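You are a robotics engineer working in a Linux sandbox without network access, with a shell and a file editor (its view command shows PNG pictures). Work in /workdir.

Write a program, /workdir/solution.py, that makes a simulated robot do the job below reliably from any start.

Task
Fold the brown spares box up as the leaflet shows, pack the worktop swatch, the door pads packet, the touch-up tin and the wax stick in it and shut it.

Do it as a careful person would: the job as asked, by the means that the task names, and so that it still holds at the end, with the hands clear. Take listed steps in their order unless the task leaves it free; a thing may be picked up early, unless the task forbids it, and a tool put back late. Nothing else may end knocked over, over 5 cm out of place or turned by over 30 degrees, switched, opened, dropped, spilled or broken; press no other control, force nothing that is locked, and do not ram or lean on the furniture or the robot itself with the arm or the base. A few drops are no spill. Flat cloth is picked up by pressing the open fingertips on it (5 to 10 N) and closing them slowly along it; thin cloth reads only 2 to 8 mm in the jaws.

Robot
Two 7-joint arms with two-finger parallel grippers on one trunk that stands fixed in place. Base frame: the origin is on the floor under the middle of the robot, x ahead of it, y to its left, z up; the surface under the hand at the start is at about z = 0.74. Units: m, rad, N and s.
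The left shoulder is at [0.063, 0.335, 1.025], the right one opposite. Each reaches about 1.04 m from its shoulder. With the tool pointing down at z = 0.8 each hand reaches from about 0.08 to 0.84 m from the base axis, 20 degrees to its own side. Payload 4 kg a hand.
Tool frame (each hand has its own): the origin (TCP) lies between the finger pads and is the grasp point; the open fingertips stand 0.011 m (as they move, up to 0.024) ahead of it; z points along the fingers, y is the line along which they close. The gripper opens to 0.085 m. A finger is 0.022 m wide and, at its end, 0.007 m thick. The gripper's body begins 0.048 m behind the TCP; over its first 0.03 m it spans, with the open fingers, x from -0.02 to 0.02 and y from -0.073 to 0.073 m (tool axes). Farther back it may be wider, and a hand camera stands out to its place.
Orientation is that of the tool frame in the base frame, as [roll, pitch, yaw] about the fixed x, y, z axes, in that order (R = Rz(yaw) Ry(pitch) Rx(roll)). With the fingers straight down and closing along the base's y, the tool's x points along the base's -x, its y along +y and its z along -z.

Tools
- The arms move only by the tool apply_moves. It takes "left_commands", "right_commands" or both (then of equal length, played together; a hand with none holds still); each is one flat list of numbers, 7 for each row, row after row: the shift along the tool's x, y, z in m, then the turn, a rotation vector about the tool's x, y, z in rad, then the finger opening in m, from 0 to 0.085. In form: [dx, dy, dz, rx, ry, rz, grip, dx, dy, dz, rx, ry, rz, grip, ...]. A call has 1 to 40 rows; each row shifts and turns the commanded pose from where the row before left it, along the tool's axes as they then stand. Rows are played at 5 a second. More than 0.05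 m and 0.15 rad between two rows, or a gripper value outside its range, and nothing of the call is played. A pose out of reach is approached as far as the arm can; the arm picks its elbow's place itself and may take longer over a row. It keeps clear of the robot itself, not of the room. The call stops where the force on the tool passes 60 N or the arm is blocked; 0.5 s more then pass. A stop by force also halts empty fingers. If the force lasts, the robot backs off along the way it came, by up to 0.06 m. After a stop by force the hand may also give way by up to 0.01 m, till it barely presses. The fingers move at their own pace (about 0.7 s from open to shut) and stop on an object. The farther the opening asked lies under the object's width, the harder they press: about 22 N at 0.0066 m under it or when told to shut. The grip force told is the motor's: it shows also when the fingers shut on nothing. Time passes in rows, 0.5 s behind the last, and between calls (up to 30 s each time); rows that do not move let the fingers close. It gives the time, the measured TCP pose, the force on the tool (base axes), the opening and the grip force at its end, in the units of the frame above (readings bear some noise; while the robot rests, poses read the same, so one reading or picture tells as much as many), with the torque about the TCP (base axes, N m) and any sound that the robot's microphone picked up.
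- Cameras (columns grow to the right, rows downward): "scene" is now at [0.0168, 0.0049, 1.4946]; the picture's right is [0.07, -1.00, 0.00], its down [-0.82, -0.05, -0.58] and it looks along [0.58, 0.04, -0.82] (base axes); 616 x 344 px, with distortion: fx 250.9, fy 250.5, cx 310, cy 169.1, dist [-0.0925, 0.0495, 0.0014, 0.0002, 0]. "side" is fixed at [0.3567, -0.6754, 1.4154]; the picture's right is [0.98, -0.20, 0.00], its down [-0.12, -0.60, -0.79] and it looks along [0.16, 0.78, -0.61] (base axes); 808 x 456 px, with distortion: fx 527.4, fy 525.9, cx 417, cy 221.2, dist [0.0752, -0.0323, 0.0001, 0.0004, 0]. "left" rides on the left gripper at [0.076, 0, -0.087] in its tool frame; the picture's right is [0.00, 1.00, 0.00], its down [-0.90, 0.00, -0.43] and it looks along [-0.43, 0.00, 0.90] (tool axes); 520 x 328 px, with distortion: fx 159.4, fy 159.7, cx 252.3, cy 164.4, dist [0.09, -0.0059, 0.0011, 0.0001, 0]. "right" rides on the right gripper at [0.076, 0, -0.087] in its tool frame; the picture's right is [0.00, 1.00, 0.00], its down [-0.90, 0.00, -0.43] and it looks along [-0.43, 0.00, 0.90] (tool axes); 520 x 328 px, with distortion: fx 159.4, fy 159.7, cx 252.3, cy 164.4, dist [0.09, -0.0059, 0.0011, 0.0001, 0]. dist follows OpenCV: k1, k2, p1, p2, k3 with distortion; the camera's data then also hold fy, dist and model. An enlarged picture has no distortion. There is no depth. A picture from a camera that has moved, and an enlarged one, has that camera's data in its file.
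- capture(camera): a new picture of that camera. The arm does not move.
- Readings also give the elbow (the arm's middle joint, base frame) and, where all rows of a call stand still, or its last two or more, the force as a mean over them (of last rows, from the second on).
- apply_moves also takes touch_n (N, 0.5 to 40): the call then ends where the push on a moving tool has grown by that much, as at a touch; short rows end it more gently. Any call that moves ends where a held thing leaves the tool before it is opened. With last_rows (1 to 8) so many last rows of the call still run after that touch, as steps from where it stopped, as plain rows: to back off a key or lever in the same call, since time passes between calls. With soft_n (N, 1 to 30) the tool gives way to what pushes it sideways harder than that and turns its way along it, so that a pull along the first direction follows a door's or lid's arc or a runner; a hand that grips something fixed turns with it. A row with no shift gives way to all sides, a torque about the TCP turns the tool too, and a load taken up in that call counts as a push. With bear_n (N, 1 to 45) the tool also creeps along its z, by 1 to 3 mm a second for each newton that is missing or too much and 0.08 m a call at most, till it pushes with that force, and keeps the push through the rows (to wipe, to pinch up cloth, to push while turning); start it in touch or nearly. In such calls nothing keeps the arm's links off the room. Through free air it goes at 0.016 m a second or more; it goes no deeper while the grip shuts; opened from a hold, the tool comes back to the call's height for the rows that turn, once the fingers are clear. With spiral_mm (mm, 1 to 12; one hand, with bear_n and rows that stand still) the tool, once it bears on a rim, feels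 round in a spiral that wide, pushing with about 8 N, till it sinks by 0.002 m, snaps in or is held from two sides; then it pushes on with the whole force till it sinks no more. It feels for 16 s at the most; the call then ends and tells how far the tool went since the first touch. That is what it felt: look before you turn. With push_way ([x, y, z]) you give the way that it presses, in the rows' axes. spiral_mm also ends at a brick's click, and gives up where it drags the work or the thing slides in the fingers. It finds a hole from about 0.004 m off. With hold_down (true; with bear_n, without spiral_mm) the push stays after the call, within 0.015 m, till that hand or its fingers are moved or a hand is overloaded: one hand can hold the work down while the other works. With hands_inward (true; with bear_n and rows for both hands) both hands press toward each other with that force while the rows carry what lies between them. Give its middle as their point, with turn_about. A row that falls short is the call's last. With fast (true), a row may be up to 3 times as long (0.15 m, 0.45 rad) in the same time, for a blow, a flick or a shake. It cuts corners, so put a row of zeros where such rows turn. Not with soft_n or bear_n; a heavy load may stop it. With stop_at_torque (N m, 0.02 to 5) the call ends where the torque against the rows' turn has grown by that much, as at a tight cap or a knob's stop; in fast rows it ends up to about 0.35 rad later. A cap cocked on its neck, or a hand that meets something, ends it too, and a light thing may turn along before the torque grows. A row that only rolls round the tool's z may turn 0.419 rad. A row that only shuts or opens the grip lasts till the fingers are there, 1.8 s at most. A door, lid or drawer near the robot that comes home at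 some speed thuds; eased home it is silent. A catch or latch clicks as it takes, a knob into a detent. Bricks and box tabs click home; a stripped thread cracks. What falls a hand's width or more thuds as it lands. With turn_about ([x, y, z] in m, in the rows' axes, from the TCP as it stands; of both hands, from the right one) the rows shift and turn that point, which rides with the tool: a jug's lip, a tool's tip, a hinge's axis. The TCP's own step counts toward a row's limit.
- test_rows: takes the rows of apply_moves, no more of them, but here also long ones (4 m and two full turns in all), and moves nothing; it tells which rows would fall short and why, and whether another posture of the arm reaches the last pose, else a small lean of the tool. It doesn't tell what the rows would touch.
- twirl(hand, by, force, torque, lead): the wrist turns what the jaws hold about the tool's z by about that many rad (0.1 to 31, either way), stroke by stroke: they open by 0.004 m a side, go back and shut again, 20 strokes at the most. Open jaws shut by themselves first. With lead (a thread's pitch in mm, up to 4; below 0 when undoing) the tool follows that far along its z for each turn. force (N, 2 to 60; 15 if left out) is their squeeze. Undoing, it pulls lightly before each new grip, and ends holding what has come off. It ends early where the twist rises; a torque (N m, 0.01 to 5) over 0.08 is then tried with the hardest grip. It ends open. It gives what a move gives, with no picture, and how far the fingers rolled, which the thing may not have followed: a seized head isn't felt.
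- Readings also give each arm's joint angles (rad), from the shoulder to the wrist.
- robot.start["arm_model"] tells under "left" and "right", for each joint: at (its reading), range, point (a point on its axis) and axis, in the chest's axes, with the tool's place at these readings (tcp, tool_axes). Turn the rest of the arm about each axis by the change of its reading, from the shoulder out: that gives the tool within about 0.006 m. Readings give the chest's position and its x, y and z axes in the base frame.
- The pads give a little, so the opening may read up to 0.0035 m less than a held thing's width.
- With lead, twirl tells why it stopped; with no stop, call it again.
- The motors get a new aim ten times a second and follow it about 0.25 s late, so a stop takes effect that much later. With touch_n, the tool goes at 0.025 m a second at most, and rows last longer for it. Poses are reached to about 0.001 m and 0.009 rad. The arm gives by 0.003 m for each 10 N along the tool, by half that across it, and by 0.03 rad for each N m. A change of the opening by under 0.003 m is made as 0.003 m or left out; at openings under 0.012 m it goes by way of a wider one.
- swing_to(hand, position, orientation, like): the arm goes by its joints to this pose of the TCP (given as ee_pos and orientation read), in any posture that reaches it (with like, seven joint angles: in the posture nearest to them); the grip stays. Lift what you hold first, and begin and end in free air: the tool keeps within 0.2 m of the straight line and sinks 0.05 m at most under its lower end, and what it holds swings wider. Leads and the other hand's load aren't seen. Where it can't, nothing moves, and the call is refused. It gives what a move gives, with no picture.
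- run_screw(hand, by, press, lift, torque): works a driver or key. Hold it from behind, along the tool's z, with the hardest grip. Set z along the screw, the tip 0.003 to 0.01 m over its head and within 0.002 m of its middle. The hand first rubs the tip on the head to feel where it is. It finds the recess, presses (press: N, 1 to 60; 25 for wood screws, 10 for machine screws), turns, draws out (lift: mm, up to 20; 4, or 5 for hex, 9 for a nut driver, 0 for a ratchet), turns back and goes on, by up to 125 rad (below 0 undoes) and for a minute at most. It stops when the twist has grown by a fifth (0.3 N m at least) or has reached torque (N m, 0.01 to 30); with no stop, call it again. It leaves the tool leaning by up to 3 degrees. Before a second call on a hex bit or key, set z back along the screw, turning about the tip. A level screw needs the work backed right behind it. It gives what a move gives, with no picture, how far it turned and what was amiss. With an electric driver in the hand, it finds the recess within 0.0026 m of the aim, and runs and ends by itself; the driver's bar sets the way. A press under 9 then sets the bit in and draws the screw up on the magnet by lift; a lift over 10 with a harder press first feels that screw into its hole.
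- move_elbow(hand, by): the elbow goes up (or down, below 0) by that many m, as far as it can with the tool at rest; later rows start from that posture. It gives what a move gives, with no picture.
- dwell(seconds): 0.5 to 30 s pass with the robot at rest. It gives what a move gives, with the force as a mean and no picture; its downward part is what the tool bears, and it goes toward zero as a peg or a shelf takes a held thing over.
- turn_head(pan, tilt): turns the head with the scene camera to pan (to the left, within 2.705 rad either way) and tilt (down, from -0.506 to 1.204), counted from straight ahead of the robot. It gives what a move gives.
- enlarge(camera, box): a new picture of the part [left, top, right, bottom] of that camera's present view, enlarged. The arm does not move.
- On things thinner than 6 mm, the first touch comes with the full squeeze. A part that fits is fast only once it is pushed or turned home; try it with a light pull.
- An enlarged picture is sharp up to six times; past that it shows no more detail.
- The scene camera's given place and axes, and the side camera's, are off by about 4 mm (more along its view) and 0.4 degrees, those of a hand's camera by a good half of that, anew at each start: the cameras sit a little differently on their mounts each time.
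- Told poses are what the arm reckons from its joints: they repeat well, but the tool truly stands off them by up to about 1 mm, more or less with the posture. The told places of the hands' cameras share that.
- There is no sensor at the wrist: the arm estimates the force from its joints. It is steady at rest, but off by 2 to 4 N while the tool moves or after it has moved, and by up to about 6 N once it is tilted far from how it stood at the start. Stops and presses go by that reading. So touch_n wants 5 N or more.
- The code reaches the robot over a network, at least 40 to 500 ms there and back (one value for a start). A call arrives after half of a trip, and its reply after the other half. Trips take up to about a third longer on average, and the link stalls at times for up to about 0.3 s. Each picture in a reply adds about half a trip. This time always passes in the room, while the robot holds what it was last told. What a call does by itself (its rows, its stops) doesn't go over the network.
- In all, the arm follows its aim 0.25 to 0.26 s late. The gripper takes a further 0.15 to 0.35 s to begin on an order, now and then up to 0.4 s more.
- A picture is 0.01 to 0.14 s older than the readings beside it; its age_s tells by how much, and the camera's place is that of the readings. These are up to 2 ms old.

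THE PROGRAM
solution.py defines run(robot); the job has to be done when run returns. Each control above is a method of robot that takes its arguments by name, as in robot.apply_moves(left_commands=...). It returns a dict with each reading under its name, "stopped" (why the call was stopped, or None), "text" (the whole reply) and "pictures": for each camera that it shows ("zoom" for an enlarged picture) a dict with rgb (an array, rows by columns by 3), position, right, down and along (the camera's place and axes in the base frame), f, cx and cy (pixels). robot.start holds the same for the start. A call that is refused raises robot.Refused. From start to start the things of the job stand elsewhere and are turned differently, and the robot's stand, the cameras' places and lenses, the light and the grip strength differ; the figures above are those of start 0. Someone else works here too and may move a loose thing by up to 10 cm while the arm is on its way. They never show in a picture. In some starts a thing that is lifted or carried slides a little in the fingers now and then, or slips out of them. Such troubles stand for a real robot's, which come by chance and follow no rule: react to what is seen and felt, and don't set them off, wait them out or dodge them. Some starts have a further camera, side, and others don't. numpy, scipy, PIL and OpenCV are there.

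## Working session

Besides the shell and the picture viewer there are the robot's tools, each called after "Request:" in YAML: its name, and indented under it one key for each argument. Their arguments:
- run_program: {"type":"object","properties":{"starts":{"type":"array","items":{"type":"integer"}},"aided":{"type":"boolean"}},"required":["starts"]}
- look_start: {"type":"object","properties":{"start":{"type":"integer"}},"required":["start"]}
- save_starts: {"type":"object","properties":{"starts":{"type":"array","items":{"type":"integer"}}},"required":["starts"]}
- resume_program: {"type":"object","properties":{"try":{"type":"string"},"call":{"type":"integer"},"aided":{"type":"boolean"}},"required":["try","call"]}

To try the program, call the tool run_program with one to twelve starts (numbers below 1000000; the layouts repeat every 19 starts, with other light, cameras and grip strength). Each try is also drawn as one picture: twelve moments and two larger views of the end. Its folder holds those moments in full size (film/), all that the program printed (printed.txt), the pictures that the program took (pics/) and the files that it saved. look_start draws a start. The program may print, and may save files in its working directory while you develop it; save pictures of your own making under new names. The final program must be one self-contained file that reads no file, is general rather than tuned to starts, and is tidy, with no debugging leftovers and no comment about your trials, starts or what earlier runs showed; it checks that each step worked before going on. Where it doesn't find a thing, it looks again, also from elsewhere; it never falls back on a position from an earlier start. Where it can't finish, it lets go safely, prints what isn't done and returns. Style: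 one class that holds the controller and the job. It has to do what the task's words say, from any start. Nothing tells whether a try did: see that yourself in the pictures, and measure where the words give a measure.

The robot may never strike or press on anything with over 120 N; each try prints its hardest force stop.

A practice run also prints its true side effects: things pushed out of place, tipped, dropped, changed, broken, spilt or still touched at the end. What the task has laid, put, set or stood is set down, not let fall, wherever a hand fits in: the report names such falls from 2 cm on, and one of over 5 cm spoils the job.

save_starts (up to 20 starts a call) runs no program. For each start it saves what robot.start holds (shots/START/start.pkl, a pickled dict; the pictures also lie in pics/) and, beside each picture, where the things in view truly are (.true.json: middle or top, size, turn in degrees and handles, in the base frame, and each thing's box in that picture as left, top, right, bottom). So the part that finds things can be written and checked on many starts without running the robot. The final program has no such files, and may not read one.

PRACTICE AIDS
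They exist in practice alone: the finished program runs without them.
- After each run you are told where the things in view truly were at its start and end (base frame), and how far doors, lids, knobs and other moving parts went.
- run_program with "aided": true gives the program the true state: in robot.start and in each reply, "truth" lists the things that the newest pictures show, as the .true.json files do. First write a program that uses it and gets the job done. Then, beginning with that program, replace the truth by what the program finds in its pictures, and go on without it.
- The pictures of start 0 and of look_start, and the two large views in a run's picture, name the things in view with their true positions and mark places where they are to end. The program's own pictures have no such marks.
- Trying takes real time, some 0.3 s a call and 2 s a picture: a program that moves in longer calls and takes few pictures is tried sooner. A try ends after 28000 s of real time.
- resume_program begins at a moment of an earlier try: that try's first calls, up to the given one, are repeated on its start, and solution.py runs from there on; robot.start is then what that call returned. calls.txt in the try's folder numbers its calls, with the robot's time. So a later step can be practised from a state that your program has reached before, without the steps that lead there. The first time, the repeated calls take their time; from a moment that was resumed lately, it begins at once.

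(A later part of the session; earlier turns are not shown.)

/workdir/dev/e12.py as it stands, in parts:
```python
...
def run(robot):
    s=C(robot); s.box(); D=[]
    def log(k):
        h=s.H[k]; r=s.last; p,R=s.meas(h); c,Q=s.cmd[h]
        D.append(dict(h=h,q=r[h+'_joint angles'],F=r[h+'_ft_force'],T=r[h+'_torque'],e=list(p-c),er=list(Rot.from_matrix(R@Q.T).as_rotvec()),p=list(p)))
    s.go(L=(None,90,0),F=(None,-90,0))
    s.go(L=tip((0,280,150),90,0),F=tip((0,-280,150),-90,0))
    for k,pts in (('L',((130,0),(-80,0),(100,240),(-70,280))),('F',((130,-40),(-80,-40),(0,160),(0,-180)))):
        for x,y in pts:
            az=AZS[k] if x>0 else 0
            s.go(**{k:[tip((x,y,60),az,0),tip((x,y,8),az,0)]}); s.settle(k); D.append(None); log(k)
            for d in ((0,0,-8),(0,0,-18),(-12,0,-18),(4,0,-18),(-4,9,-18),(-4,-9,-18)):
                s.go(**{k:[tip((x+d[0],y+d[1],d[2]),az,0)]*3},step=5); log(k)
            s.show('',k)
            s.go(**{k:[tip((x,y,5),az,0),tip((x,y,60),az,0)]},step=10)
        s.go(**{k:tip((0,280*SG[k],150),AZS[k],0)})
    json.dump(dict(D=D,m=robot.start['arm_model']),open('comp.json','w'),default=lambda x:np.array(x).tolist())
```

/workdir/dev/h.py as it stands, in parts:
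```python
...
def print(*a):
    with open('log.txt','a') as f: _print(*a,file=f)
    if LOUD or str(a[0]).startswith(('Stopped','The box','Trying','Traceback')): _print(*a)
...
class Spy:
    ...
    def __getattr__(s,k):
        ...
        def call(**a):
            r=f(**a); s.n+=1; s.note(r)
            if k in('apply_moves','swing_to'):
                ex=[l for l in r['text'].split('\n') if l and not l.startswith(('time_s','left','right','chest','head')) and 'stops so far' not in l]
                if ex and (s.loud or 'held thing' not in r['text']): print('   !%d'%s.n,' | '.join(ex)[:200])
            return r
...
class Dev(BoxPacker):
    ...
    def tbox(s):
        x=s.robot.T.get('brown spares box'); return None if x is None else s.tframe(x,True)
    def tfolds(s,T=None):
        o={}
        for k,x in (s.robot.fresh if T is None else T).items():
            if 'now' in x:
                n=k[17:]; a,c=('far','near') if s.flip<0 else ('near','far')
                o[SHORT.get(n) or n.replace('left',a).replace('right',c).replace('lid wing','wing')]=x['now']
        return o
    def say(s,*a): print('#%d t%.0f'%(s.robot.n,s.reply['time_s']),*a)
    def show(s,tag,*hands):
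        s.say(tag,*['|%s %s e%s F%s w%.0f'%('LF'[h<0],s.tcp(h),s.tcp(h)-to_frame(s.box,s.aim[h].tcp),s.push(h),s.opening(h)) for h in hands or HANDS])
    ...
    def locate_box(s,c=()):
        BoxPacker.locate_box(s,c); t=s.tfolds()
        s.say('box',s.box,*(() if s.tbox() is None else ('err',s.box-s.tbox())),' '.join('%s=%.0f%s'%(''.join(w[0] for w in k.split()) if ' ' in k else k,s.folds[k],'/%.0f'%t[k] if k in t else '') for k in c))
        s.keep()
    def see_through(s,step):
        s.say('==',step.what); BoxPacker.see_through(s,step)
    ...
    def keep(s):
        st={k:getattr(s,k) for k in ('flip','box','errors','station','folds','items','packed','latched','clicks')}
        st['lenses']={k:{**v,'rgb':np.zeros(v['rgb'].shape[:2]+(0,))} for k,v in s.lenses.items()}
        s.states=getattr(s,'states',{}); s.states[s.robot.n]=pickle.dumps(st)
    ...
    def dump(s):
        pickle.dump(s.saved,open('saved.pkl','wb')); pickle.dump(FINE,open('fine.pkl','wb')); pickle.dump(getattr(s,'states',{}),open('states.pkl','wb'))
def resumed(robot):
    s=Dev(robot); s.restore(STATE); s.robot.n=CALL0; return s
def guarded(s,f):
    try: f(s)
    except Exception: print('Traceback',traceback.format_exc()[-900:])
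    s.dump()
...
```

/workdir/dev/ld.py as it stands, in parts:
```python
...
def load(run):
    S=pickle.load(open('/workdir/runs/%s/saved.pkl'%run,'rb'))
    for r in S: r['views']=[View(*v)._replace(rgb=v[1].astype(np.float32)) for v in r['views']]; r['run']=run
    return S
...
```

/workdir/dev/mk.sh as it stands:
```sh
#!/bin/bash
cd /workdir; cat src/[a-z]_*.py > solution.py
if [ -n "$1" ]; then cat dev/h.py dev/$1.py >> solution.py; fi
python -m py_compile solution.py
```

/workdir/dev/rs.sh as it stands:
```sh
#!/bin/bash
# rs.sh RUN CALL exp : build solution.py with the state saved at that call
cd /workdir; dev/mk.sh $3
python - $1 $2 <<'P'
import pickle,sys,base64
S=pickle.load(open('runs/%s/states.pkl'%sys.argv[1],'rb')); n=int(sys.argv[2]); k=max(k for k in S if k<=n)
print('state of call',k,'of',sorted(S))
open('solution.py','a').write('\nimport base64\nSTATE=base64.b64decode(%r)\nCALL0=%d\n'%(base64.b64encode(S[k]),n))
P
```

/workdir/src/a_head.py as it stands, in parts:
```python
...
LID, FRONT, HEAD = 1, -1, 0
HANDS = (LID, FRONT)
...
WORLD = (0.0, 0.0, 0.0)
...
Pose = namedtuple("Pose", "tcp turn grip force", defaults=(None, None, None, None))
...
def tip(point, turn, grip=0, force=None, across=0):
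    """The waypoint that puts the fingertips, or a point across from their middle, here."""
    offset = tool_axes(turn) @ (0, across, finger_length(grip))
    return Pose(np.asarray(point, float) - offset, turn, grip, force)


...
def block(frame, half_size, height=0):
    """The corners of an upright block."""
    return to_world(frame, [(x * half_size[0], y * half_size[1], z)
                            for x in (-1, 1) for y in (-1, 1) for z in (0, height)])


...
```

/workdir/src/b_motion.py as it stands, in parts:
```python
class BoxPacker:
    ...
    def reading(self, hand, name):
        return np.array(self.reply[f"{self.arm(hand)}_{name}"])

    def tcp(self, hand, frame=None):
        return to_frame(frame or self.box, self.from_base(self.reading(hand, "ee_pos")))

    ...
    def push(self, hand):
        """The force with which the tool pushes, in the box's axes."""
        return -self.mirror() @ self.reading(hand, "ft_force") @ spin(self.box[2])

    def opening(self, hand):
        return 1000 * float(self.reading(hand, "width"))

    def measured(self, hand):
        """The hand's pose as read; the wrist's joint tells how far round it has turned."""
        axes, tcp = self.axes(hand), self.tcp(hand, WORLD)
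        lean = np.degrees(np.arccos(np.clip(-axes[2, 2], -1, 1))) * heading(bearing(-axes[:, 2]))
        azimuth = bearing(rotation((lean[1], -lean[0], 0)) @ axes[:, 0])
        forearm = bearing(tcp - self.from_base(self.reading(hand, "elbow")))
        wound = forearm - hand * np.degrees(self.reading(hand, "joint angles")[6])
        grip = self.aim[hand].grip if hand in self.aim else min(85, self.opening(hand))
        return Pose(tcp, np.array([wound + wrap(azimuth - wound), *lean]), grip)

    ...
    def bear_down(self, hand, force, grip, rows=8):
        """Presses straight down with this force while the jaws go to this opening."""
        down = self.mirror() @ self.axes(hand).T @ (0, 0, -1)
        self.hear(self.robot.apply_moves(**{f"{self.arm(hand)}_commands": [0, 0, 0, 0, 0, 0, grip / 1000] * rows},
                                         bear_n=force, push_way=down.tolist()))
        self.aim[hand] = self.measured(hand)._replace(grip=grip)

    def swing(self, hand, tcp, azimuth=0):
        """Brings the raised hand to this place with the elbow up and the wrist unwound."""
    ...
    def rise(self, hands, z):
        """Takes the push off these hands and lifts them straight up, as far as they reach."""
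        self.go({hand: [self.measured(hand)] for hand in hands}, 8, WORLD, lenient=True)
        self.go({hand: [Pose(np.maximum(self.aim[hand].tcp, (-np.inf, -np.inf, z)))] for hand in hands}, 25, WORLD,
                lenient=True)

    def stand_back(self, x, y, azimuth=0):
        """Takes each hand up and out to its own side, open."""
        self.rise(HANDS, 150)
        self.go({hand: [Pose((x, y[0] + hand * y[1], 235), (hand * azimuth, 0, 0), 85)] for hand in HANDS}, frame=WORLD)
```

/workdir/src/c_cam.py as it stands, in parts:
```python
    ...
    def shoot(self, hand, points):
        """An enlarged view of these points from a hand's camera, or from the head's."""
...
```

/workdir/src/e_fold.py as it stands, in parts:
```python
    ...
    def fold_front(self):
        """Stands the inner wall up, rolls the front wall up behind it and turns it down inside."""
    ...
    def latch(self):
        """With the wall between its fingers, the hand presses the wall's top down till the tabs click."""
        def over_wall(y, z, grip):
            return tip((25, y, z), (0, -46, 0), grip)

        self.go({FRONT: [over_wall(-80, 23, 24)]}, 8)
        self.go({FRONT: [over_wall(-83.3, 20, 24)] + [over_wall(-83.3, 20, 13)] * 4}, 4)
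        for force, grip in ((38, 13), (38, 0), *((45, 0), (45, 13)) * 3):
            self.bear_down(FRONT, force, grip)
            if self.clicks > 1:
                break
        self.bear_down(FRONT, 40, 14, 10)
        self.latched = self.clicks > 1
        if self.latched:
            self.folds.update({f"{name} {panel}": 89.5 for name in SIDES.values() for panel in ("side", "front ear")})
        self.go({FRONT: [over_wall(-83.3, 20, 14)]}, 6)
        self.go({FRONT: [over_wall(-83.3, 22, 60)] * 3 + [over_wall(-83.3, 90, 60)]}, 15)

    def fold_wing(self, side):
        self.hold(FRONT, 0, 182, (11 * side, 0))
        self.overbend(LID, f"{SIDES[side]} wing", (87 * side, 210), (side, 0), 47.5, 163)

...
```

```bash
cd /workdir; for r in 068_start1905 068_start1906; do echo == $r; sed -n '/lock the front/,$p' runs/$r/log.txt | cut -c1-330; done; grep -n -e '!' -e Trying runs/068_start1906/log.txt | head -5 | cut -c1-200
```

```text
== 068_start1905
#168 t334 == lock the front wall
#208 t435 box [463.  -76.4   0.7] err [-3.  -0.4 -0.3] front=53/52 top=34/39 inner=79/72
#213 t442 items door [559.8 402.2  94. ][-0.2  0.2] touc [ 512.6 -418.6  122. ][-1.4  0.4] work [ 621.2 -391.6   22. ][-1.8  1.4] wax  [ 580.8 -514.6  175. ][-2.2  0.4]
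#219 t454 box [462.8 -76.3   0.7] err [-3.2 -0.3 -0.3] 
   !232 stopped in row 7 (left hand): the force on the tool passed its limit at 65 N (the readings are from after the stop); the commanded pose is now the measured one
   !235 heard: click, click
#244 t516 box [465.9 -75.3   1.8] err [-1.1 -0.3 -0.2] front=90/90 top=72/84 inner=92/96
#244 t516 == fold the far wing
Trying to fold the far wing: a pose was out of reach.
Stopped: a pose was out of reach. Not done: fold the far wing, fold the near wing, fold the flap, raise the back wall, pack the door pads packet, pack the touch-up tin, pack the worktop swatch, pack the wax stick, shut the lid.
== 068_start1906
#208 t378 == lock the front wall
#218 t391 box [465.5 -61.3   0.4] err [-0.5 -1.3  0.4] 
#256 t484 box [469.  -64.6   1.7] err [-1.  -0.6 -0.3] front=49/49 top=38/40 inner=74/70
#261 t491 items door [434.2 398.6 227. ][-1.8 -1.4] touc [ 793.  -324.8  152. ][ 2.  -0.8] work [ 538.8 -421.6   88. ][-0.2  0.4] wax  [ 409.  -379.6   21. ][-1.   0.4]
#267 t502 box [468.9 -64.6   1.7] err [-1.1 -0.6 -0.3] 
   !283 stopped in row 2 (left hand): the force on the tool passed its limit at 60 N (the readings are from after the stop); the commanded pose is now the measured one
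#292 t561 box [476.  -72.5   3.2] err [-1.  -0.5  0.2] front=47/46 top=39/40 inner=73/70
#297 t567 items door [434.2 398.6 227. ][-1.8 -1.4] touc [ 792.2 -324.8  152. ][ 1.2 -0.8] work [ 538.8 -421.6   88. ][-0.2  0.4] wax  [ 409.  -379.6   21. ][-1.   0.4]
#303 t577 box [475.8 -72.6   3.2] err [-1.2 -0.6  0.2] 
#314 t593 box [466.7 -62.3   0.6] err [-1.3 -1.3 -0.4] 
   !327 heard: click, click
#336 t644 box [469.5 -66.2   1.2] err [-0.5 -1.2  0.2] front=90/90 top=76/82 inner=92/97
#336 t644 == fold the far wing
Trying to fold the far wing: a pose was out of reach.
Stopped: a pose was out of reach. Not done: fold the far wing, fold the near wing, fold the flap, raise the back wall, pack the door pads packet, pack the touch-up tin, pack the worktop swatch, pack the wax stick, shut the lid.
4:Trying to lay the blank out: the move was stopped: stopped in row 4 (right hand): the held thing left the tool; the commanded pose is now the measured one.
31:   !283 stopped in row 2 (left hand): the force on the tool passed its limit at 60 N (the readings are from after the stop); the commanded pose is now the measured one
36:   !327 heard: click, click
39:Trying to fold the far wing: a pose was out of reach.
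```

View /workdir/runs/068_start1905/film.png

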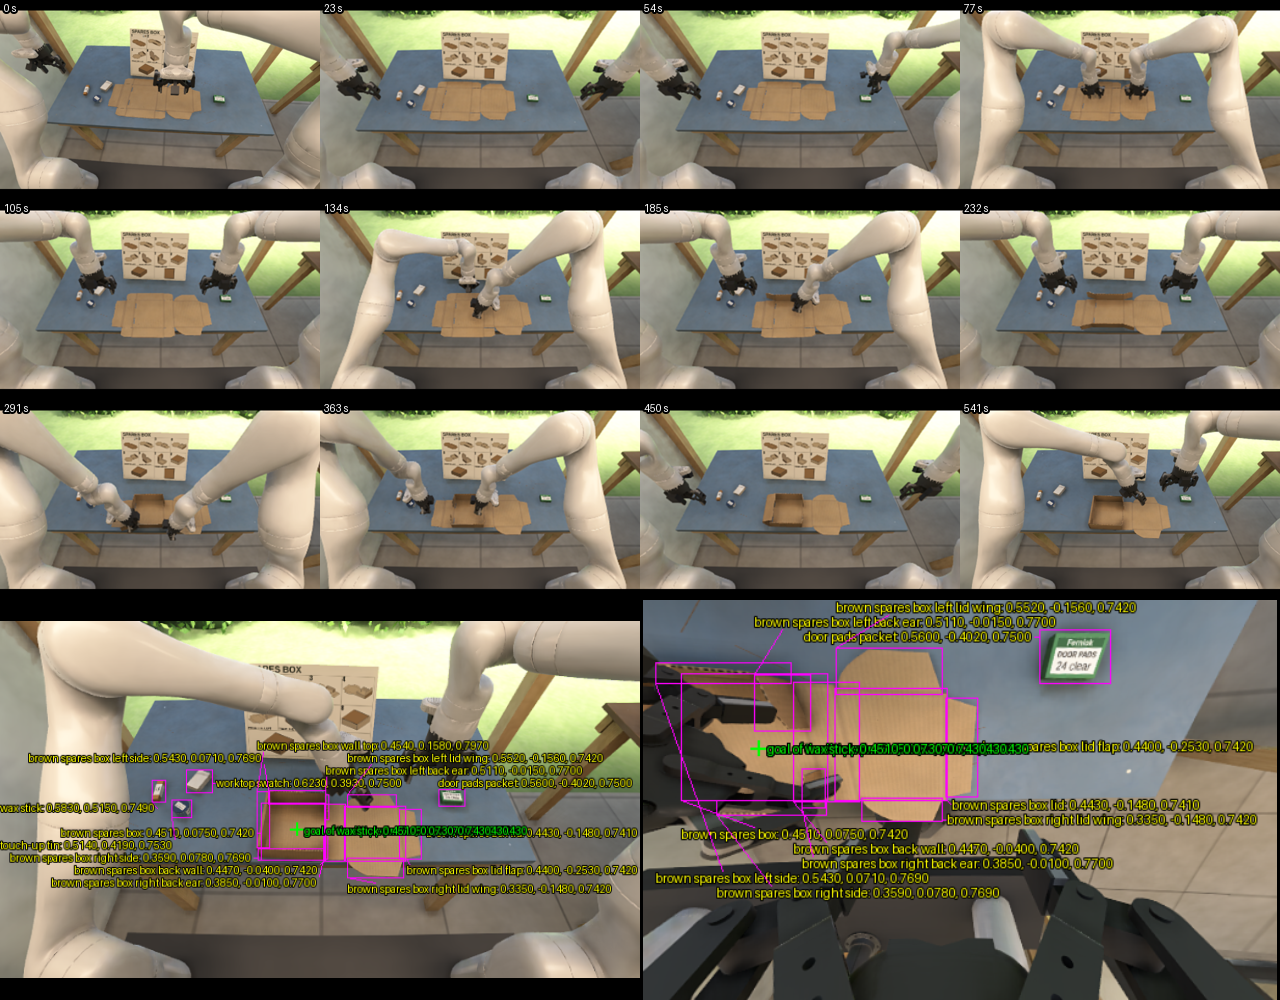

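```bash
cd /workdir && sed -n 240,255p runs/068_start1905/calls.txt | cut -c1-100; python - <<'E'
p='dev/h.py'; s=open(p).read()
s=s.replace("                ex=[l for l in r['text'].split('\\n') if l and not l.startswith(('time_s','left','right','chest','head')) and 'stops so far' not in l]",
"                ex=[l for l in r['text'].split('\\n') if l and not l.startswith(('time_s','left_','right_','chest','head')) and 'stops so far' not in l]")
s=s.replace("' | '.join(ex)[:200])","' | '.join(ex)[:400])")
s=s.replace("        s.keep()\n","        s.keep(); s.say('    q',*[np.degrees(s.reading(h,'joint angles')).round().astype(int).tolist() for h in HANDS])\n")
open(p,'w').write(s)
import pickle
d=pickle.load(open('shots/0/start.pkl','rb'))
for j in d['arm_model']['left']['joints'] if 'joints' in d['arm_model']['left'] else d['arm_model']['left']: print(j)
E
cat > dev/x10.py <<'E'
LOUD=1
def job(s):
    def j(t): s.show(t); print('    ',*[np.degrees(s.reading(h,'joint angles')).round().tolist() for h in HANDS],s.measured(FRONT).turn)
    j('start'); g=s.go
    def go(*a,**k):
        try: return g(*a,**k)
        finally: j('go')
    s.go=go
    s.fold_wing(1)
def run(robot): guarded(resumed(robot),job)
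E
dev/rs.sh 068_start1905 244 x10
```

```text
240 510.7 s apply_moves
241 515.5 s apply_moves
242 515.9 s enlarge
243 516.3 s enlarge
244 516.8 s enlarge
245 522.0 s apply_moves
246 529.2 s apply_moves
247 530.6 s apply_moves
248 531.7 s apply_moves
249 533.0 s apply_moves
250 534.0 s apply_moves
251 535.2 s apply_moves
252 536.9 s apply_moves
253 538.3 s apply_moves
254 539.2 s apply_moves
255 540.6 s apply_moves
at
range
point
axis
slides
tcp
tool_axes
state of call 244 of [42, 52, 70, 95, 120, 132, 144, 156, 168, 208, 219, 244]
```

Request:
resume_program:
  try: "runs/068_start1905"
  call: 244
  aided: true

```text
start 1905: the program ran to its end; ended at 528 s after 2 calls; force stops 1, the hardest at 65 N; side effects: none; picture: runs/069_start1905/film.png
truly, at the start (base frame, m): brown spares box middle [0.558, 0.143, 0.741], turned 179.0 degrees; worktop swatch middle [0.623, 0.393, 0.75], turned -23.0 degrees; brown spares box inside top [0.558, 0.141, 0.743], turned 179.0 degrees; door pads packet middle [0.562, -0.321, 0.75], turned -94.0 degrees; touch-up tin middle [0.514, 0.419, 0.753], turned 58.0 degrees; wax stick middle [0.583, 0.515, 0.749], turned -176.0 degrees; brown spares box right back ear middle [0.436, 0.034, 0.741], turned to 0.0 degrees (shut 90.0, open 0.0); brown spares box right lid wing middle [0.444, -0.081, 0.741], turned to 0.0 degrees (shut 90.0, open 0.0); brown spares box inner wall middle [0.562, 0.318, 0.741], turned to -0.0 degrees (shut 90.0, open 0.0); brown spares box right side middle [0.439, 0.146, 0.741], turned to 0.0 degrees (shut 90.0, open 0.0); brown spares box lid middle [0.552, -0.08, 0.741], turned to 0.0 degrees (shut 90.0, open 0.0); brown spares box back wall middle [0.555, 0.029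, 0.741], turned to -0.0 degrees (shut 90.0, open 0.0); brown spares box wall top middle [0.562, 0.288, 0.741], turned to -0.0 degrees (shut 90.0, open 0.0); brown spares box lid flap middle [0.549, -0.185, 0.741], turned to 0.0 degrees (shut 90.0, open 0.0); brown spares box front wall middle [0.561, 0.257, 0.741], turned to -0.0 degrees (shut 90.0, open 0.0); brown spares box right front ear middle [0.442, 0.259, 0.741], turned to -0.0 degrees (shut 90.0, open 0.0)
truly, at the end (base frame, m): brown spares box middle [0.467, 0.075, 0.742], turned 178.0 degrees; worktop swatch middle [0.623, 0.393, 0.75], turned -23.0 degrees; brown spares box inside top [0.467, 0.073, 0.743], turned 178.0 degrees; door pads packet middle [0.56, -0.402, 0.75], turned -94.0 degrees; touch-up tin middle [0.514, 0.419, 0.753], turned 58.0 degrees; wax stick middle [0.583, 0.515, 0.749], turned -176.0 degrees; brown spares box lid middle [0.46, -0.148, 0.741], turned to 0.0 degrees (shut 90.0, open 0.0); brown spares box back wall middle [0.464, -0.039, 0.742], turned to -0.0 degrees (shut 90.0, open 0.0); brown spares box left back ear middle [0.528, -0.015, 0.77], turned to 81.3 degrees (shut 90.0, open 0.0); brown spares box right back ear middle [0.402, -0.01, 0.77], turned to 82.7 degrees (shut 90.0, open 0.0); brown spares box left lid wing middle [0.568, -0.155, 0.742], turned to 0.1 degrees (shut 90.0, open 0.0); brown spares box right lid wing middle [0.352, -0.148, 0.742], turned to 0.0 degrees (shut 90.0, open 0.0); brown spares box lid flap middle [0.457, -0.253, 0.742], turned to 0.0 degrees (shut 90.0, open 0.0); brown spares box left side middle [0.559, 0.072, 0.769], turned to 89.0 degrees (shut 90.0, open 0.0); brown spares box right side middle [0.375, 0.078, 0.769],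 turned to 88.9 degrees (shut 90.0, open 0.0); brown spares box inner wall middle [0.47, 0.155, 0.77], turned to 95.7 degrees (shut 90.0, open 0.0)
truly, parts that move: brown spares box right back ear turns from 90 (shut) to 0 (open) degrees: 0 at the start, -37.7 to 161.4 on the way, 82.7 at the end; brown spares box right lid wing turns from 90 (shut) to 0 (open) degrees: 0 at the start, 0 to 0 on the way, 0 at the end; brown spares box inner wall turns from 90 (shut) to 0 (open) degrees: -0 at the start, -0 to 122.4 on the way, 95.7 at the end; brown spares box right side turns from 90 (shut) to 0 (open) degrees: 0 at the start, -0.1 to 149.3 on the way, 88.9 at the end; brown spares box lid turns from 90 (shut) to 0 (open) degrees: 0 at the start, 0 to 0.1 on the way, 0 at the end; brown spares box back wall turns from 90 (shut) to 0 (open) degrees: -0 at the start, -0.1 to -0 on the way, -0 at the end; brown spares box wall top turns from 90 (shut) to 0 (open) degrees: -0 at the start, -0 to 83.6 on the way, 83.5 at the end; brown spares box lid flap turns from 90 (shut) to 0 (open) degrees: 0 at the start, 0 to 0 on the way, 0 at the end
#244 t517 start |L [-23.4 311.4 256.3] e[0. 0. 0.] F[-0.7 -0.1  2.1] w85 |F [ -48.5 -188.4  214.8] e[0. 0. 0.] F[-1.  -1.7  0.5] w85
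     [-0.0, 14.0, -18.0, 101.0, 5.0, 64.0, -20.0] [-9.0, 14.0, -25.0, 110.0, -171.0, -55.0, 160.0] [-0.3 -2.7  0.7]
   !245 left joints allow a turn about the tool's z of: [2.967, -3.84]
#245 t521 go |L [-23.4 311.3 256.4] e[-0.  -0.1  0.1] F[-1.  -1.7  2.8] w85 |F [  1.1 174.   34.8] e[1.1 0.2 0.5] F[-0.3 -1.2  0.1] w0
     [-0.0, 14.0, -18.0, 101.0, 5.0, 64.0, -20.0] [15.0, 56.0, -41.0, 90.0, -147.0, -32.0, 28.0] [271.5   0.7 -20.2]
   !246 left hand out of reach, approached as far as the arm can: row 31 (row 31: joint 5, 7 at its end (1 is at the shoulder); short by 0.001 m and 0.122 rad) | left joints allow a turn about the tool's z of: [6.283, 0.0]
#246 t528 go |L [-23.3 311.3 256.4] e[ 0.1 -0.1  0.1] F[-0.9 -0.2  2.8] w85 |F [  2.  173.7  34.6] e[0. 0. 0.] F[-0.5 -1.4  0.4] w0
     [-0.0, 14.0, -18.0, 101.0, 5.0, 64.0, -20.0] [24.0, 51.0, -23.0, 90.0, -176.0, -29.0, -175.0] [ 46.3   0.9 -20. ]
Traceback Traceback (most recent call last):
  File "solution.py", line 1290, in guarded
    try: f(s)
         ~^^^
  File "solution.py", line 1332, in job
    s.fold_wing(1)
    ~~~~~~~~~~~^^^
  File "solution.py", line 1038, in fold_wing
    self.hold(FRONT, 0, 182, (11 * side, 0))
    ~~~~~~~~~^^^^^^^^^^^^^^^^^^^^^^^^^^^^^^^
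  File "solution.py", line 888, in hold
    self.settle(hand)
    ~~~~~~~~~~~^^^^^^
  File "solution.py", line 531, in settle
    self.go(goals, frame=WORLD)
    ~~~~~~~^^^^^^^^^^^^^^^^^^^^
  File "solution.py", line 1329, in go
    try: return g(*a,**k)
                ~^^^^^^^^
  File "solution.py", line 492, in go
    return self.play(paths, step, **options)
           ~~~~~~~~~^^^^^^^^^^^^^^^^^^^^^^^^
  File "solution.py", line 516, in play
    raise Setback("a pose was out of reach")
<run_path>.Setback: a pose was out of reach
```

```bash
cd /workdir && python - <<'E'
p='src/b_motion.py'; s=open(p).read()
s=s.replace('''        wound = forearm - hand * np.degrees(self.reading(hand, "joint angles")[6])''','''        wound = forearm - hand * (self.joints(hand)[4] + self.joints(hand)[6])''')
s=s.replace('''    def measured(self, hand):
        """The hand's pose as read; the wrist's joint tells how far round it has turned."""''','''    def joints(self, hand):
        return np.degrees(self.reading(hand, "joint angles"))

    def measured(self, hand):
        """The hand's pose as read; the wrist's joints tell how far round it has turned."""''')
s=s.replace('''        self.rise(HANDS, 150)
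        self.go({hand: [Pose((x, y[0] + hand * y[1], 235), (hand * azimuth, 0, 0), 85)] for hand in HANDS}, frame=WORLD)''',
'''        self.rise(HANDS, 150)
        places = {hand: np.array([x, y[0] + hand * y[1], 235.0]) for hand in HANDS}
        self.go({hand: [Pose(place, (hand * azimuth, 0, 0), 85)] for hand, place in places.items()}, 40, WORLD, lenient=True)
        for hand, place in places.items():
            if self.joints(hand)[5] < 0 or abs(self.aim[hand].turn[0] - hand * azimuth) > 20:
                self.swing(hand, place, hand * azimuth)''')
open(p,'w').write(s)
import pickle,numpy as np
d=pickle.load(open('shots/0/start.pkl','rb')); print(np.degrees(d['arm_model']['left']['range']).round())
E
cat > dev/x10.py <<'E'
LOUD=1
def job(s):
    b=s.bear_down
    def j(t): s.show(t,FRONT); s.robot.fresh={}; s.shoot(HEAD,block(s.box,(200,330),70)); f=s.tfolds(); print('    ',s.joints(FRONT).round().tolist(),s.measured(FRONT).turn,'%.0f'%s.reading(FRONT,'grip_force'),[f.get(k) for k in('front','top','inner')],s.tbox()-s.box)
    def bd(h,f,g,rows=8):
        if f==38 and g==13: j('before')
        b(h,f,g,rows); j('bear %d %d'%(f,g))
    s.bear_down=bd
    s.fold_front()
def run(robot): guarded(resumed(robot),job)
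E
dev/rs.sh 068_start1905 168 x10
```

```text
[[-175.  175.]
 [-126.  126.]
 [-175.  175.]
 [   2.  145.]
 [-175.  175.]
 [-117.  117.]
 [-175.  175.]]
state of call 168 of [42, 52, 70, 95, 120, 132, 144, 156, 168, 208, 219, 244]
```

Request:
resume_program:
  try: "runs/068_start1905"
  call: 168
  aided: true

```text
start 1905: the program ran to its end; ended at 431 s after 44 calls; force stops 0; side effects: spares box is still touched; picture: runs/070_start1905/film.png
truly, at the start (base frame, m): brown spares box middle [0.558, 0.143, 0.741], turned 179.0 degrees; worktop swatch middle [0.623, 0.393, 0.75], turned -23.0 degrees; brown spares box inside top [0.558, 0.141, 0.743], turned 179.0 degrees; door pads packet middle [0.562, -0.321, 0.75], turned -94.0 degrees; touch-up tin middle [0.514, 0.419, 0.753], turned 58.0 degrees; wax stick middle [0.583, 0.515, 0.749], turned -176.0 degrees; brown spares box right back ear middle [0.436, 0.034, 0.741], turned to 0.0 degrees (shut 90.0, open 0.0); brown spares box right lid wing middle [0.444, -0.081, 0.741], turned to 0.0 degrees (shut 90.0, open 0.0); brown spares box inner wall middle [0.562, 0.318, 0.741], turned to -0.0 degrees (shut 90.0, open 0.0); brown spares box right side middle [0.439, 0.146, 0.741], turned to 0.0 degrees (shut 90.0, open 0.0); brown spares box lid middle [0.552, -0.08, 0.741], turned to 0.0 degrees (shut 90.0, open 0.0); brown spares box back wall middle [0.555, 0.029, 0.741], turned to -0.0 degrees (shut 90.0, open 0.0); brown spares box wall top middle [0.562, 0.288, 0.741], turned to -0.0 degrees (shut 90.0, open 0.0); brown spares box lid flap middle [0.549, -0.185, 0.741], turned to 0.0 degrees (shut 90.0, open 0.0); brown spares box front wall middle [0.561, 0.257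, 0.741], turned to -0.0 degrees (shut 90.0, open 0.0); brown spares box right front ear middle [0.442, 0.259, 0.741], turned to -0.0 degrees (shut 90.0, open 0.0)
truly, at the end (base frame, m): brown spares box middle [0.465, 0.076, 0.741], turned 179.0 degrees; worktop swatch middle [0.623, 0.393, 0.75], turned -23.0 degrees; brown spares box inside top [0.465, 0.074, 0.743], turned 179.0 degrees; door pads packet middle [0.56, -0.402, 0.75], turned -94.0 degrees; touch-up tin middle [0.514, 0.419, 0.753], turned 58.0 degrees; wax stick middle [0.583, 0.515, 0.749], turned -176.0 degrees; brown spares box inner wall middle [0.467, 0.17, 0.799], turned to 71.8 degrees (shut 90.0, open 0.0); brown spares box wall top middle [0.467, 0.196, 0.788], turned to 39.7 degrees (shut 90.0, open 0.0); brown spares box back wall middle [0.464, -0.038, 0.741], turned to 0.0 degrees (shut 90.0, open 0.0); brown spares box front wall middle [0.467, 0.18, 0.763], turned to 52.0 degrees (shut 90.0, open 0.0); brown spares box right back ear middle [0.399, -0.01, 0.771], turned to 82.8 degrees (shut 90.0, open 0.0); brown spares box left back ear middle [0.528, -0.012, 0.771], turned to 81.4 degrees (shut 90.0, open 0.0); brown spares box left front ear middle [0.53, 0.161, 0.771], turned to 84.9 degrees (shut 90.0, open 0.0); brown spares box right front ear middle [0.402, 0.163, 0.771], turned to 84.0 degrees (shut 90.0, open 0.0); brown spares box right side middle [0.372, 0.077, 0.769], turned to 85.6 degrees (shut 90.0, open 0.0); brown spares box left side middle [0.558, 0.075, 0.769], turned to 86.9 degrees (shut 90.0, open 0.0)
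truly, parts that move: brown spares box right back ear turns from 90 (shut) to 0 (open) degrees: 0 at the start, -37.7 to 161.4 on the way, 82.8 at the end; brown spares box right lid wing turns from 90 (shut) to 0 (open) degrees: 0 at the start, 0 to 0 on the way, 0 at the end; brown spares box inner wall turns from 90 (shut) to 0 (open) degrees: -0 at the start, -0 to 122.6 on the way, 71.8 at the end; brown spares box right side turns from 90 (shut) to 0 (open) degrees: 0 at the start, -0.1 to 149.3 on the way, 85.6 at the end; brown spares box lid turns from 90 (shut) to 0 (open) degrees: 0 at the start, 0 to 0.1 on the way, -0 at the end; brown spares box back wall turns from 90 (shut) to 0 (open) degrees: -0 at the start, -0.1 to -0 on the way, 0 at the end; brown spares box wall top turns from 90 (shut) to 0 (open) degrees: -0 at the start, -0 to 69.7 on the way, 39.7 at the end; brown spares box lid flap turns from 90 (shut) to 0 (open) degrees: 0 at the start, 0 to 0 on the way, 0 at the end
   1.4]
   !193 left joints allow a turn about the tool's z of: [4.189, -3.84]
#193 t402 bear 38 13 |F [  7.4 -85.5  34.3] e[0. 0. 0.] F[  4.4   4.4 -38. ] w16
     [75.0, 58.0, 46.0, 143.0, 3.0, -40.0, -59.0] [ -0.6 -44.6   0.3] 7 [90.4, 51.4, 120.3] [ 6.3 -5.   1.4]
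   !195 left joints allow a turn about the tool's z of: [4.189, -3.84]
#195 t405 bear 38 0 |F [  7.5 -88.2  33.5] e[0. 0. 0.] F[  2.8   6.3 -38.6] w10
     [76.0, 58.0, 46.0, 143.0, 2.0, -39.0, -59.0] [ -1.2 -44.5   1.5] 24 [90.5, 59.4, 120.0] [ 6.3 -5.   1.4]
   !197 left joints allow a turn about the tool's z of: [4.189, -3.84]
#197 t408 bear 45 0 |F [  7.6 -88.2  33.3] e[0. 0. 0.] F[  3.6   6.7 -43.6] w10
     [75.0, 58.0, 46.0, 143.0, 2.0, -39.0, -59.0] [ -1.2 -44.6   1.2] 23 [90.4, 60.8, 118.7] [ 6.3 -5.   1.4]
   !199 left joints allow a turn about the tool's z of: [4.014, -3.84]
#199 t411 bear 45 13 |F [  7.3 -87.1  32. ] e[0. 0. 0.] F[  3.9   4.8 -44.9] w13
     [74.0, 58.0, 45.0, 143.0, 3.0, -41.0, -60.0] [ -1.2 -44.1   0. ] 1 [90.4, 68.9, 109.1] [ 6.3 -5.   1.4]
   !201 left joints allow a turn about the tool's z of: [4.014, -3.84]
#201 t414 bear 45 0 |F [  7.5 -87.9  32. ] e[0. 0. 0.] F[  3.5   5.7 -47. ] w11
     [74.0, 58.0, 45.0, 143.0, 3.0, -40.0, -59.0] [ -0.9 -44.1   0.5] 25 [89.8, 69.7, 108.6] [ 6.3 -5.   1.4]
   !203 left joints allow a turn about the tool's z of: [4.014, -3.84]
#203 t417 bear 45 13 |F [  7.7 -86.8  32.3] e[0. 0. 0.] F[  4.6   4.  -44.8] w13
     [74.0, 58.0, 45.0, 143.0, 3.0, -41.0, -59.0] [ -0.9 -44.1  -0.2] 1 [90.4, 68.8, 109.4] [ 6.3 -5.   1.4]
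   !205 left joints allow a turn about the tool's z of: [4.014, -3.84]
#205 t421 bear 45 0 |F [  7.7 -87.8  31.9] e[0. 0. 0.] F[  3.2   5.4 -44.8] w11
     [74.0, 58.0, 45.0, 143.0, 3.0, -40.0, -59.0] [ -0.8 -44.1   0.6] 24 [89.9, 69.5, 109.0] [ 6.3 -5.   1.4]
   !207 left joints allow a turn about the tool's z of: [4.014, -3.84]
#207 t424 bear 45 13 |F [  7.8 -86.8  32.1] e[0. 0. 0.] F[  5.2   4.7 -45.3] w13
     [74.0, 58.0, 45.0, 143.0, 3.0, -41.0, -59.0] [ -0.9 -44.2  -0.2] 1 [90.4, 68.8, 109.7] [ 6.3 -5.   1.4]
   !209 left joints allow a turn about the tool's z of: [4.189, -3.84]
#209 t427 bear 40 14 |F [  7.9 -86.7  32.3] e[0. 0. 0.] F[  4.7   4.8 -40.4] w13
     [74.0, 58.0, 45.0, 143.0, 3.0, -41.0, -59.0] [ -0.7 -44.3  -0.3] 0 [90.4, 68.8, 109.7] [ 6.3 -5.   1.4]
   !211 left joints allow a turn about the tool's z of: [4.014, -3.665]
   !212 left joints allow a turn about the tool's z of: [5.585, -3.84]
```

```bash
cd /workdir
sed -i "s/and 'stops so far' not in l\]/and 'stops so far' not in l and 'joints allow' not in l]/" dev/h.py
cat > dev/x10.py <<'E'
LOUD=1
def job(s):
    def j(t): s.robot.fresh={}; s.shoot(HEAD,block(s.box,(200,330),70)); f=s.tfolds(); a=[f.get(k,0) for k in('front','top','inner')]; print(t,s.tcp(FRONT),s.push(FRONT),'w%.1f'%s.opening(FRONT),'%.0f'%s.reading(FRONT,'grip_force'),a,'%.1f'%sum(a))
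    for f,g in ((30,13),(30,0),(45,0),(45,9),(45,8),(45,7),(45,13),(20,13),(20,0),(45,0)):
        s.bear_down(FRONT,f,g); j('%d %d'%(f,g))
        if s.clicks>1: break
def run(robot): guarded(resumed(robot),job)
E
cp runs/068_start1905/states.pkl runs/070_start1905/states.pkl; python - <<'E'
import pickle
S=pickle.load(open('/workdir/runs/070_start1905/states.pkl','rb')); pickle.dump({168:S[168]},open('/workdir/runs/070_start1905/states.pkl','wb'))
E
dev/rs.sh 070_start1905 199 x10
```

```text
state of call 168 of [168]
```

Request:
resume_program:
  try: "runs/070_start1905"
  call: 199
  aided: true

```text
start 1905: the program ran to its end; ended at 420 s after 6 calls; force stops 0; side effects: spares box is still touched; spares box front is still touched; spares box roll is still touched; spares box inner is still touched; spares box right side is still touched; picture: runs/071_start1905/film.png
truly, at the start (base frame, m): brown spares box middle [0.558, 0.143, 0.741], turned 179.0 degrees; worktop swatch middle [0.623, 0.393, 0.75], turned -23.0 degrees; brown spares box inside top [0.558, 0.141, 0.743], turned 179.0 degrees; door pads packet middle [0.562, -0.321, 0.75], turned -94.0 degrees; touch-up tin middle [0.514, 0.419, 0.753], turned 58.0 degrees; wax stick middle [0.583, 0.515, 0.749], turned -176.0 degrees; brown spares box right back ear middle [0.436, 0.034, 0.741], turned to 0.0 degrees (shut 90.0, open 0.0); brown spares box right lid wing middle [0.444, -0.081, 0.741], turned to 0.0 degrees (shut 90.0, open 0.0); brown spares box inner wall middle [0.562, 0.318, 0.741], turned to -0.0 degrees (shut 90.0, open 0.0); brown spares box right side middle [0.439, 0.146, 0.741], turned to 0.0 degrees (shut 90.0, open 0.0); brown spares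 box lid middle [0.552, -0.08, 0.741], turned to 0.0 degrees (shut 90.0, open 0.0); brown spares box back wall middle [0.555, 0.029, 0.741], turned to -0.0 degrees (shut 90.0, open 0.0); brown spares box wall top middle [0.562, 0.288, 0.741], turned to -0.0 degrees (shut 90.0, open 0.0); brown spares box lid flap middle [0.549, -0.185, 0.741], turned to 0.0 degrees (shut 90.0, open 0.0); brown spares box front wall middle [0.561, 0.257, 0.741], turned to -0.0 degrees (shut 90.0, open 0.0); brown spares box right front ear middle [0.442, 0.259, 0.741], turned to -0.0 degrees (shut 90.0, open 0.0)
truly, at the end (base frame, m): brown spares box middle [0.465, 0.076, 0.741], turned 179.0 degrees; worktop swatch middle [0.623, 0.393, 0.75], turned -23.0 degrees; brown spares box inside top [0.465, 0.074, 0.743], turned 179.0 degrees; door pads packet middle [0.56, -0.402, 0.75], turned -94.0 degrees; touch-up tin middle [0.514, 0.419, 0.753], turned 58.0 degrees; wax stick middle [0.583, 0.515, 0.749], turned -176.0 degrees; brown spares box inner wall middle [0.466, 0.156, 0.77], turned to 93.7 degrees (shut 90.0, open 0.0); brown spares box front wall middle [0.466, 0.163, 0.769], turned to 90.0 degrees (shut 90.0, open 0.0); brown spares box wall top middle [0.466, 0.159, 0.797], turned to 86.8 degrees (shut 90.0, open 0.0); brown spares box right front ear middle [0.404, 0.16, 0.769], turned to 89.6 degrees (shut 90.0, open 0.0); brown spares box left front ear middle [0.529, 0.159, 0.769], turned to 89.6 degrees (shut 90.0, open 0.0); brown spares box back wall middle [0.464, -0.038, 0.741], turned to 0.0 degrees (shut 90.0, open 0.0); brown spares box right back ear middle [0.402, -0.01, 0.769], turned to 82.8 degrees (shut 90.0, open 0.0); brown spares box left back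 ear middle [0.527, -0.012, 0.769], turned to 81.4 degrees (shut 90.0, open 0.0); brown spares box right side middle [0.374, 0.077, 0.769], turned to 90.3 degrees (shut 90.0, open 0.0); brown spares box left side middle [0.557, 0.075, 0.769], turned to 89.1 degrees (shut 90.0, open 0.0)
truly, parts that move: brown spares box right back ear turns from 90 (shut) to 0 (open) degrees: 0 at the start, 0 to 82.9 on the way, 82.8 at the end; brown spares box right lid wing turns from 90 (shut) to 0 (open) degrees: 0 at the start, 0 to 0 on the way, 0 at the end; brown spares box inner wall turns from 90 (shut) to 0 (open) degrees: -0 at the start, -0 to 122.6 on the way, 93.7 at the end; brown spares box right side turns from 90 (shut) to 0 (open) degrees: 0 at the start, 0 to 90.3 on the way, 90.3 at the end; brown spares box lid turns from 90 (shut) to 0 (open) degrees: 0 at the start, 0 to 0 on the way, -0 at the end; brown spares box back wall turns from 90 (shut) to 0 (open) degrees: -0 at the start, -0 to -0 on the way, 0 at the end; brown spares box wall top turns from 90 (shut) to 0 (open) degrees: -0 at the start, -0 to 86.8 on the way, 86.8 at the end; brown spares box lid flap turns from 90 (shut) to 0 (open) degrees: 0 at the start, 0 to 0 on the way, 0 at the end
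30 13 [  7.6 -89.1  32.4] [  2.5   5.  -27.6] w13.1 1 [90.4, 68.9, 109.1] 268.4
30 0 [  7.9 -90.4  32.4] [  1.8   6.7 -25.4] w10.3 25 [90.0, 76.8, 103.6] 270.4
   !204 heard: click, click
45 0 [  8.  -90.4  30.9] [  5.4   7.1 -40.6] w10.3 25 [90.0, 86.1, 94.4] 270.5
```

```bash
cd /workdir && grep -A4 -B3 'grasp missed' runs/068_start1910/log.txt | cut -c1-200; python - <<'E'
p='src/e_fold.py'; s=open(p).read()
s=s.replace('''        """With the wall between its fingers, the hand presses the wall's top down till the tabs click."""''',
'''        """With the wall between its fingers, the hand presses the wall's top down till the tabs meet the
        floor, eases off to pinch them over their slots, and presses again till they click."""''')
s=s.replace("return tip((25, y, z), (0, -46, 0), grip)","return tip((55, y, z), (0, -46, 0), grip)")
s=s.replace("for force, grip in ((38, 13), (38, 0), *((45, 0), (45, 13)) * 3):","for force, grip in ((44, 13), (27, 13), (27, 0), (45, 0)) * 3:")
open(p,'w').write(s)
E
dev/mk.sh full
```

```text
#303 t599 == pack the door pads packet
#308 t605 items door [512.4 406.  302. ][-0.6 -1. ] touc [ 703.8 -380.2  167. ][-0.2  0.8] work [ 806.6 -257.4   90. ][-0.4  0.6] wax  [ 674.6 -461.4  154. ][0.6 0.6]
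      match door  right foot 0 0.88 [512.4 406.8 302. ]
Trying to pack the door pads packet: the grasp missed the door pads packet.
#324 t631 box [516.6 -63.4   0.9] err [-0.4 -1.4 -0.1] 
#329 t638 items door [505.  339.8 302. ][ 0.  -1.2] touc [ 703.8 -380.2  167. ][-0.2  0.8] work [ 806.6 -257.4   90. ][-0.4  0.6] wax  [ 674.6 -461.4  154. ][0.6 0.6]
      match door  right foot 0 0.88 [504.2 340.6 302. ]
      match door  right foot 42 0.72 [544.8 -30.1  90. ]
```

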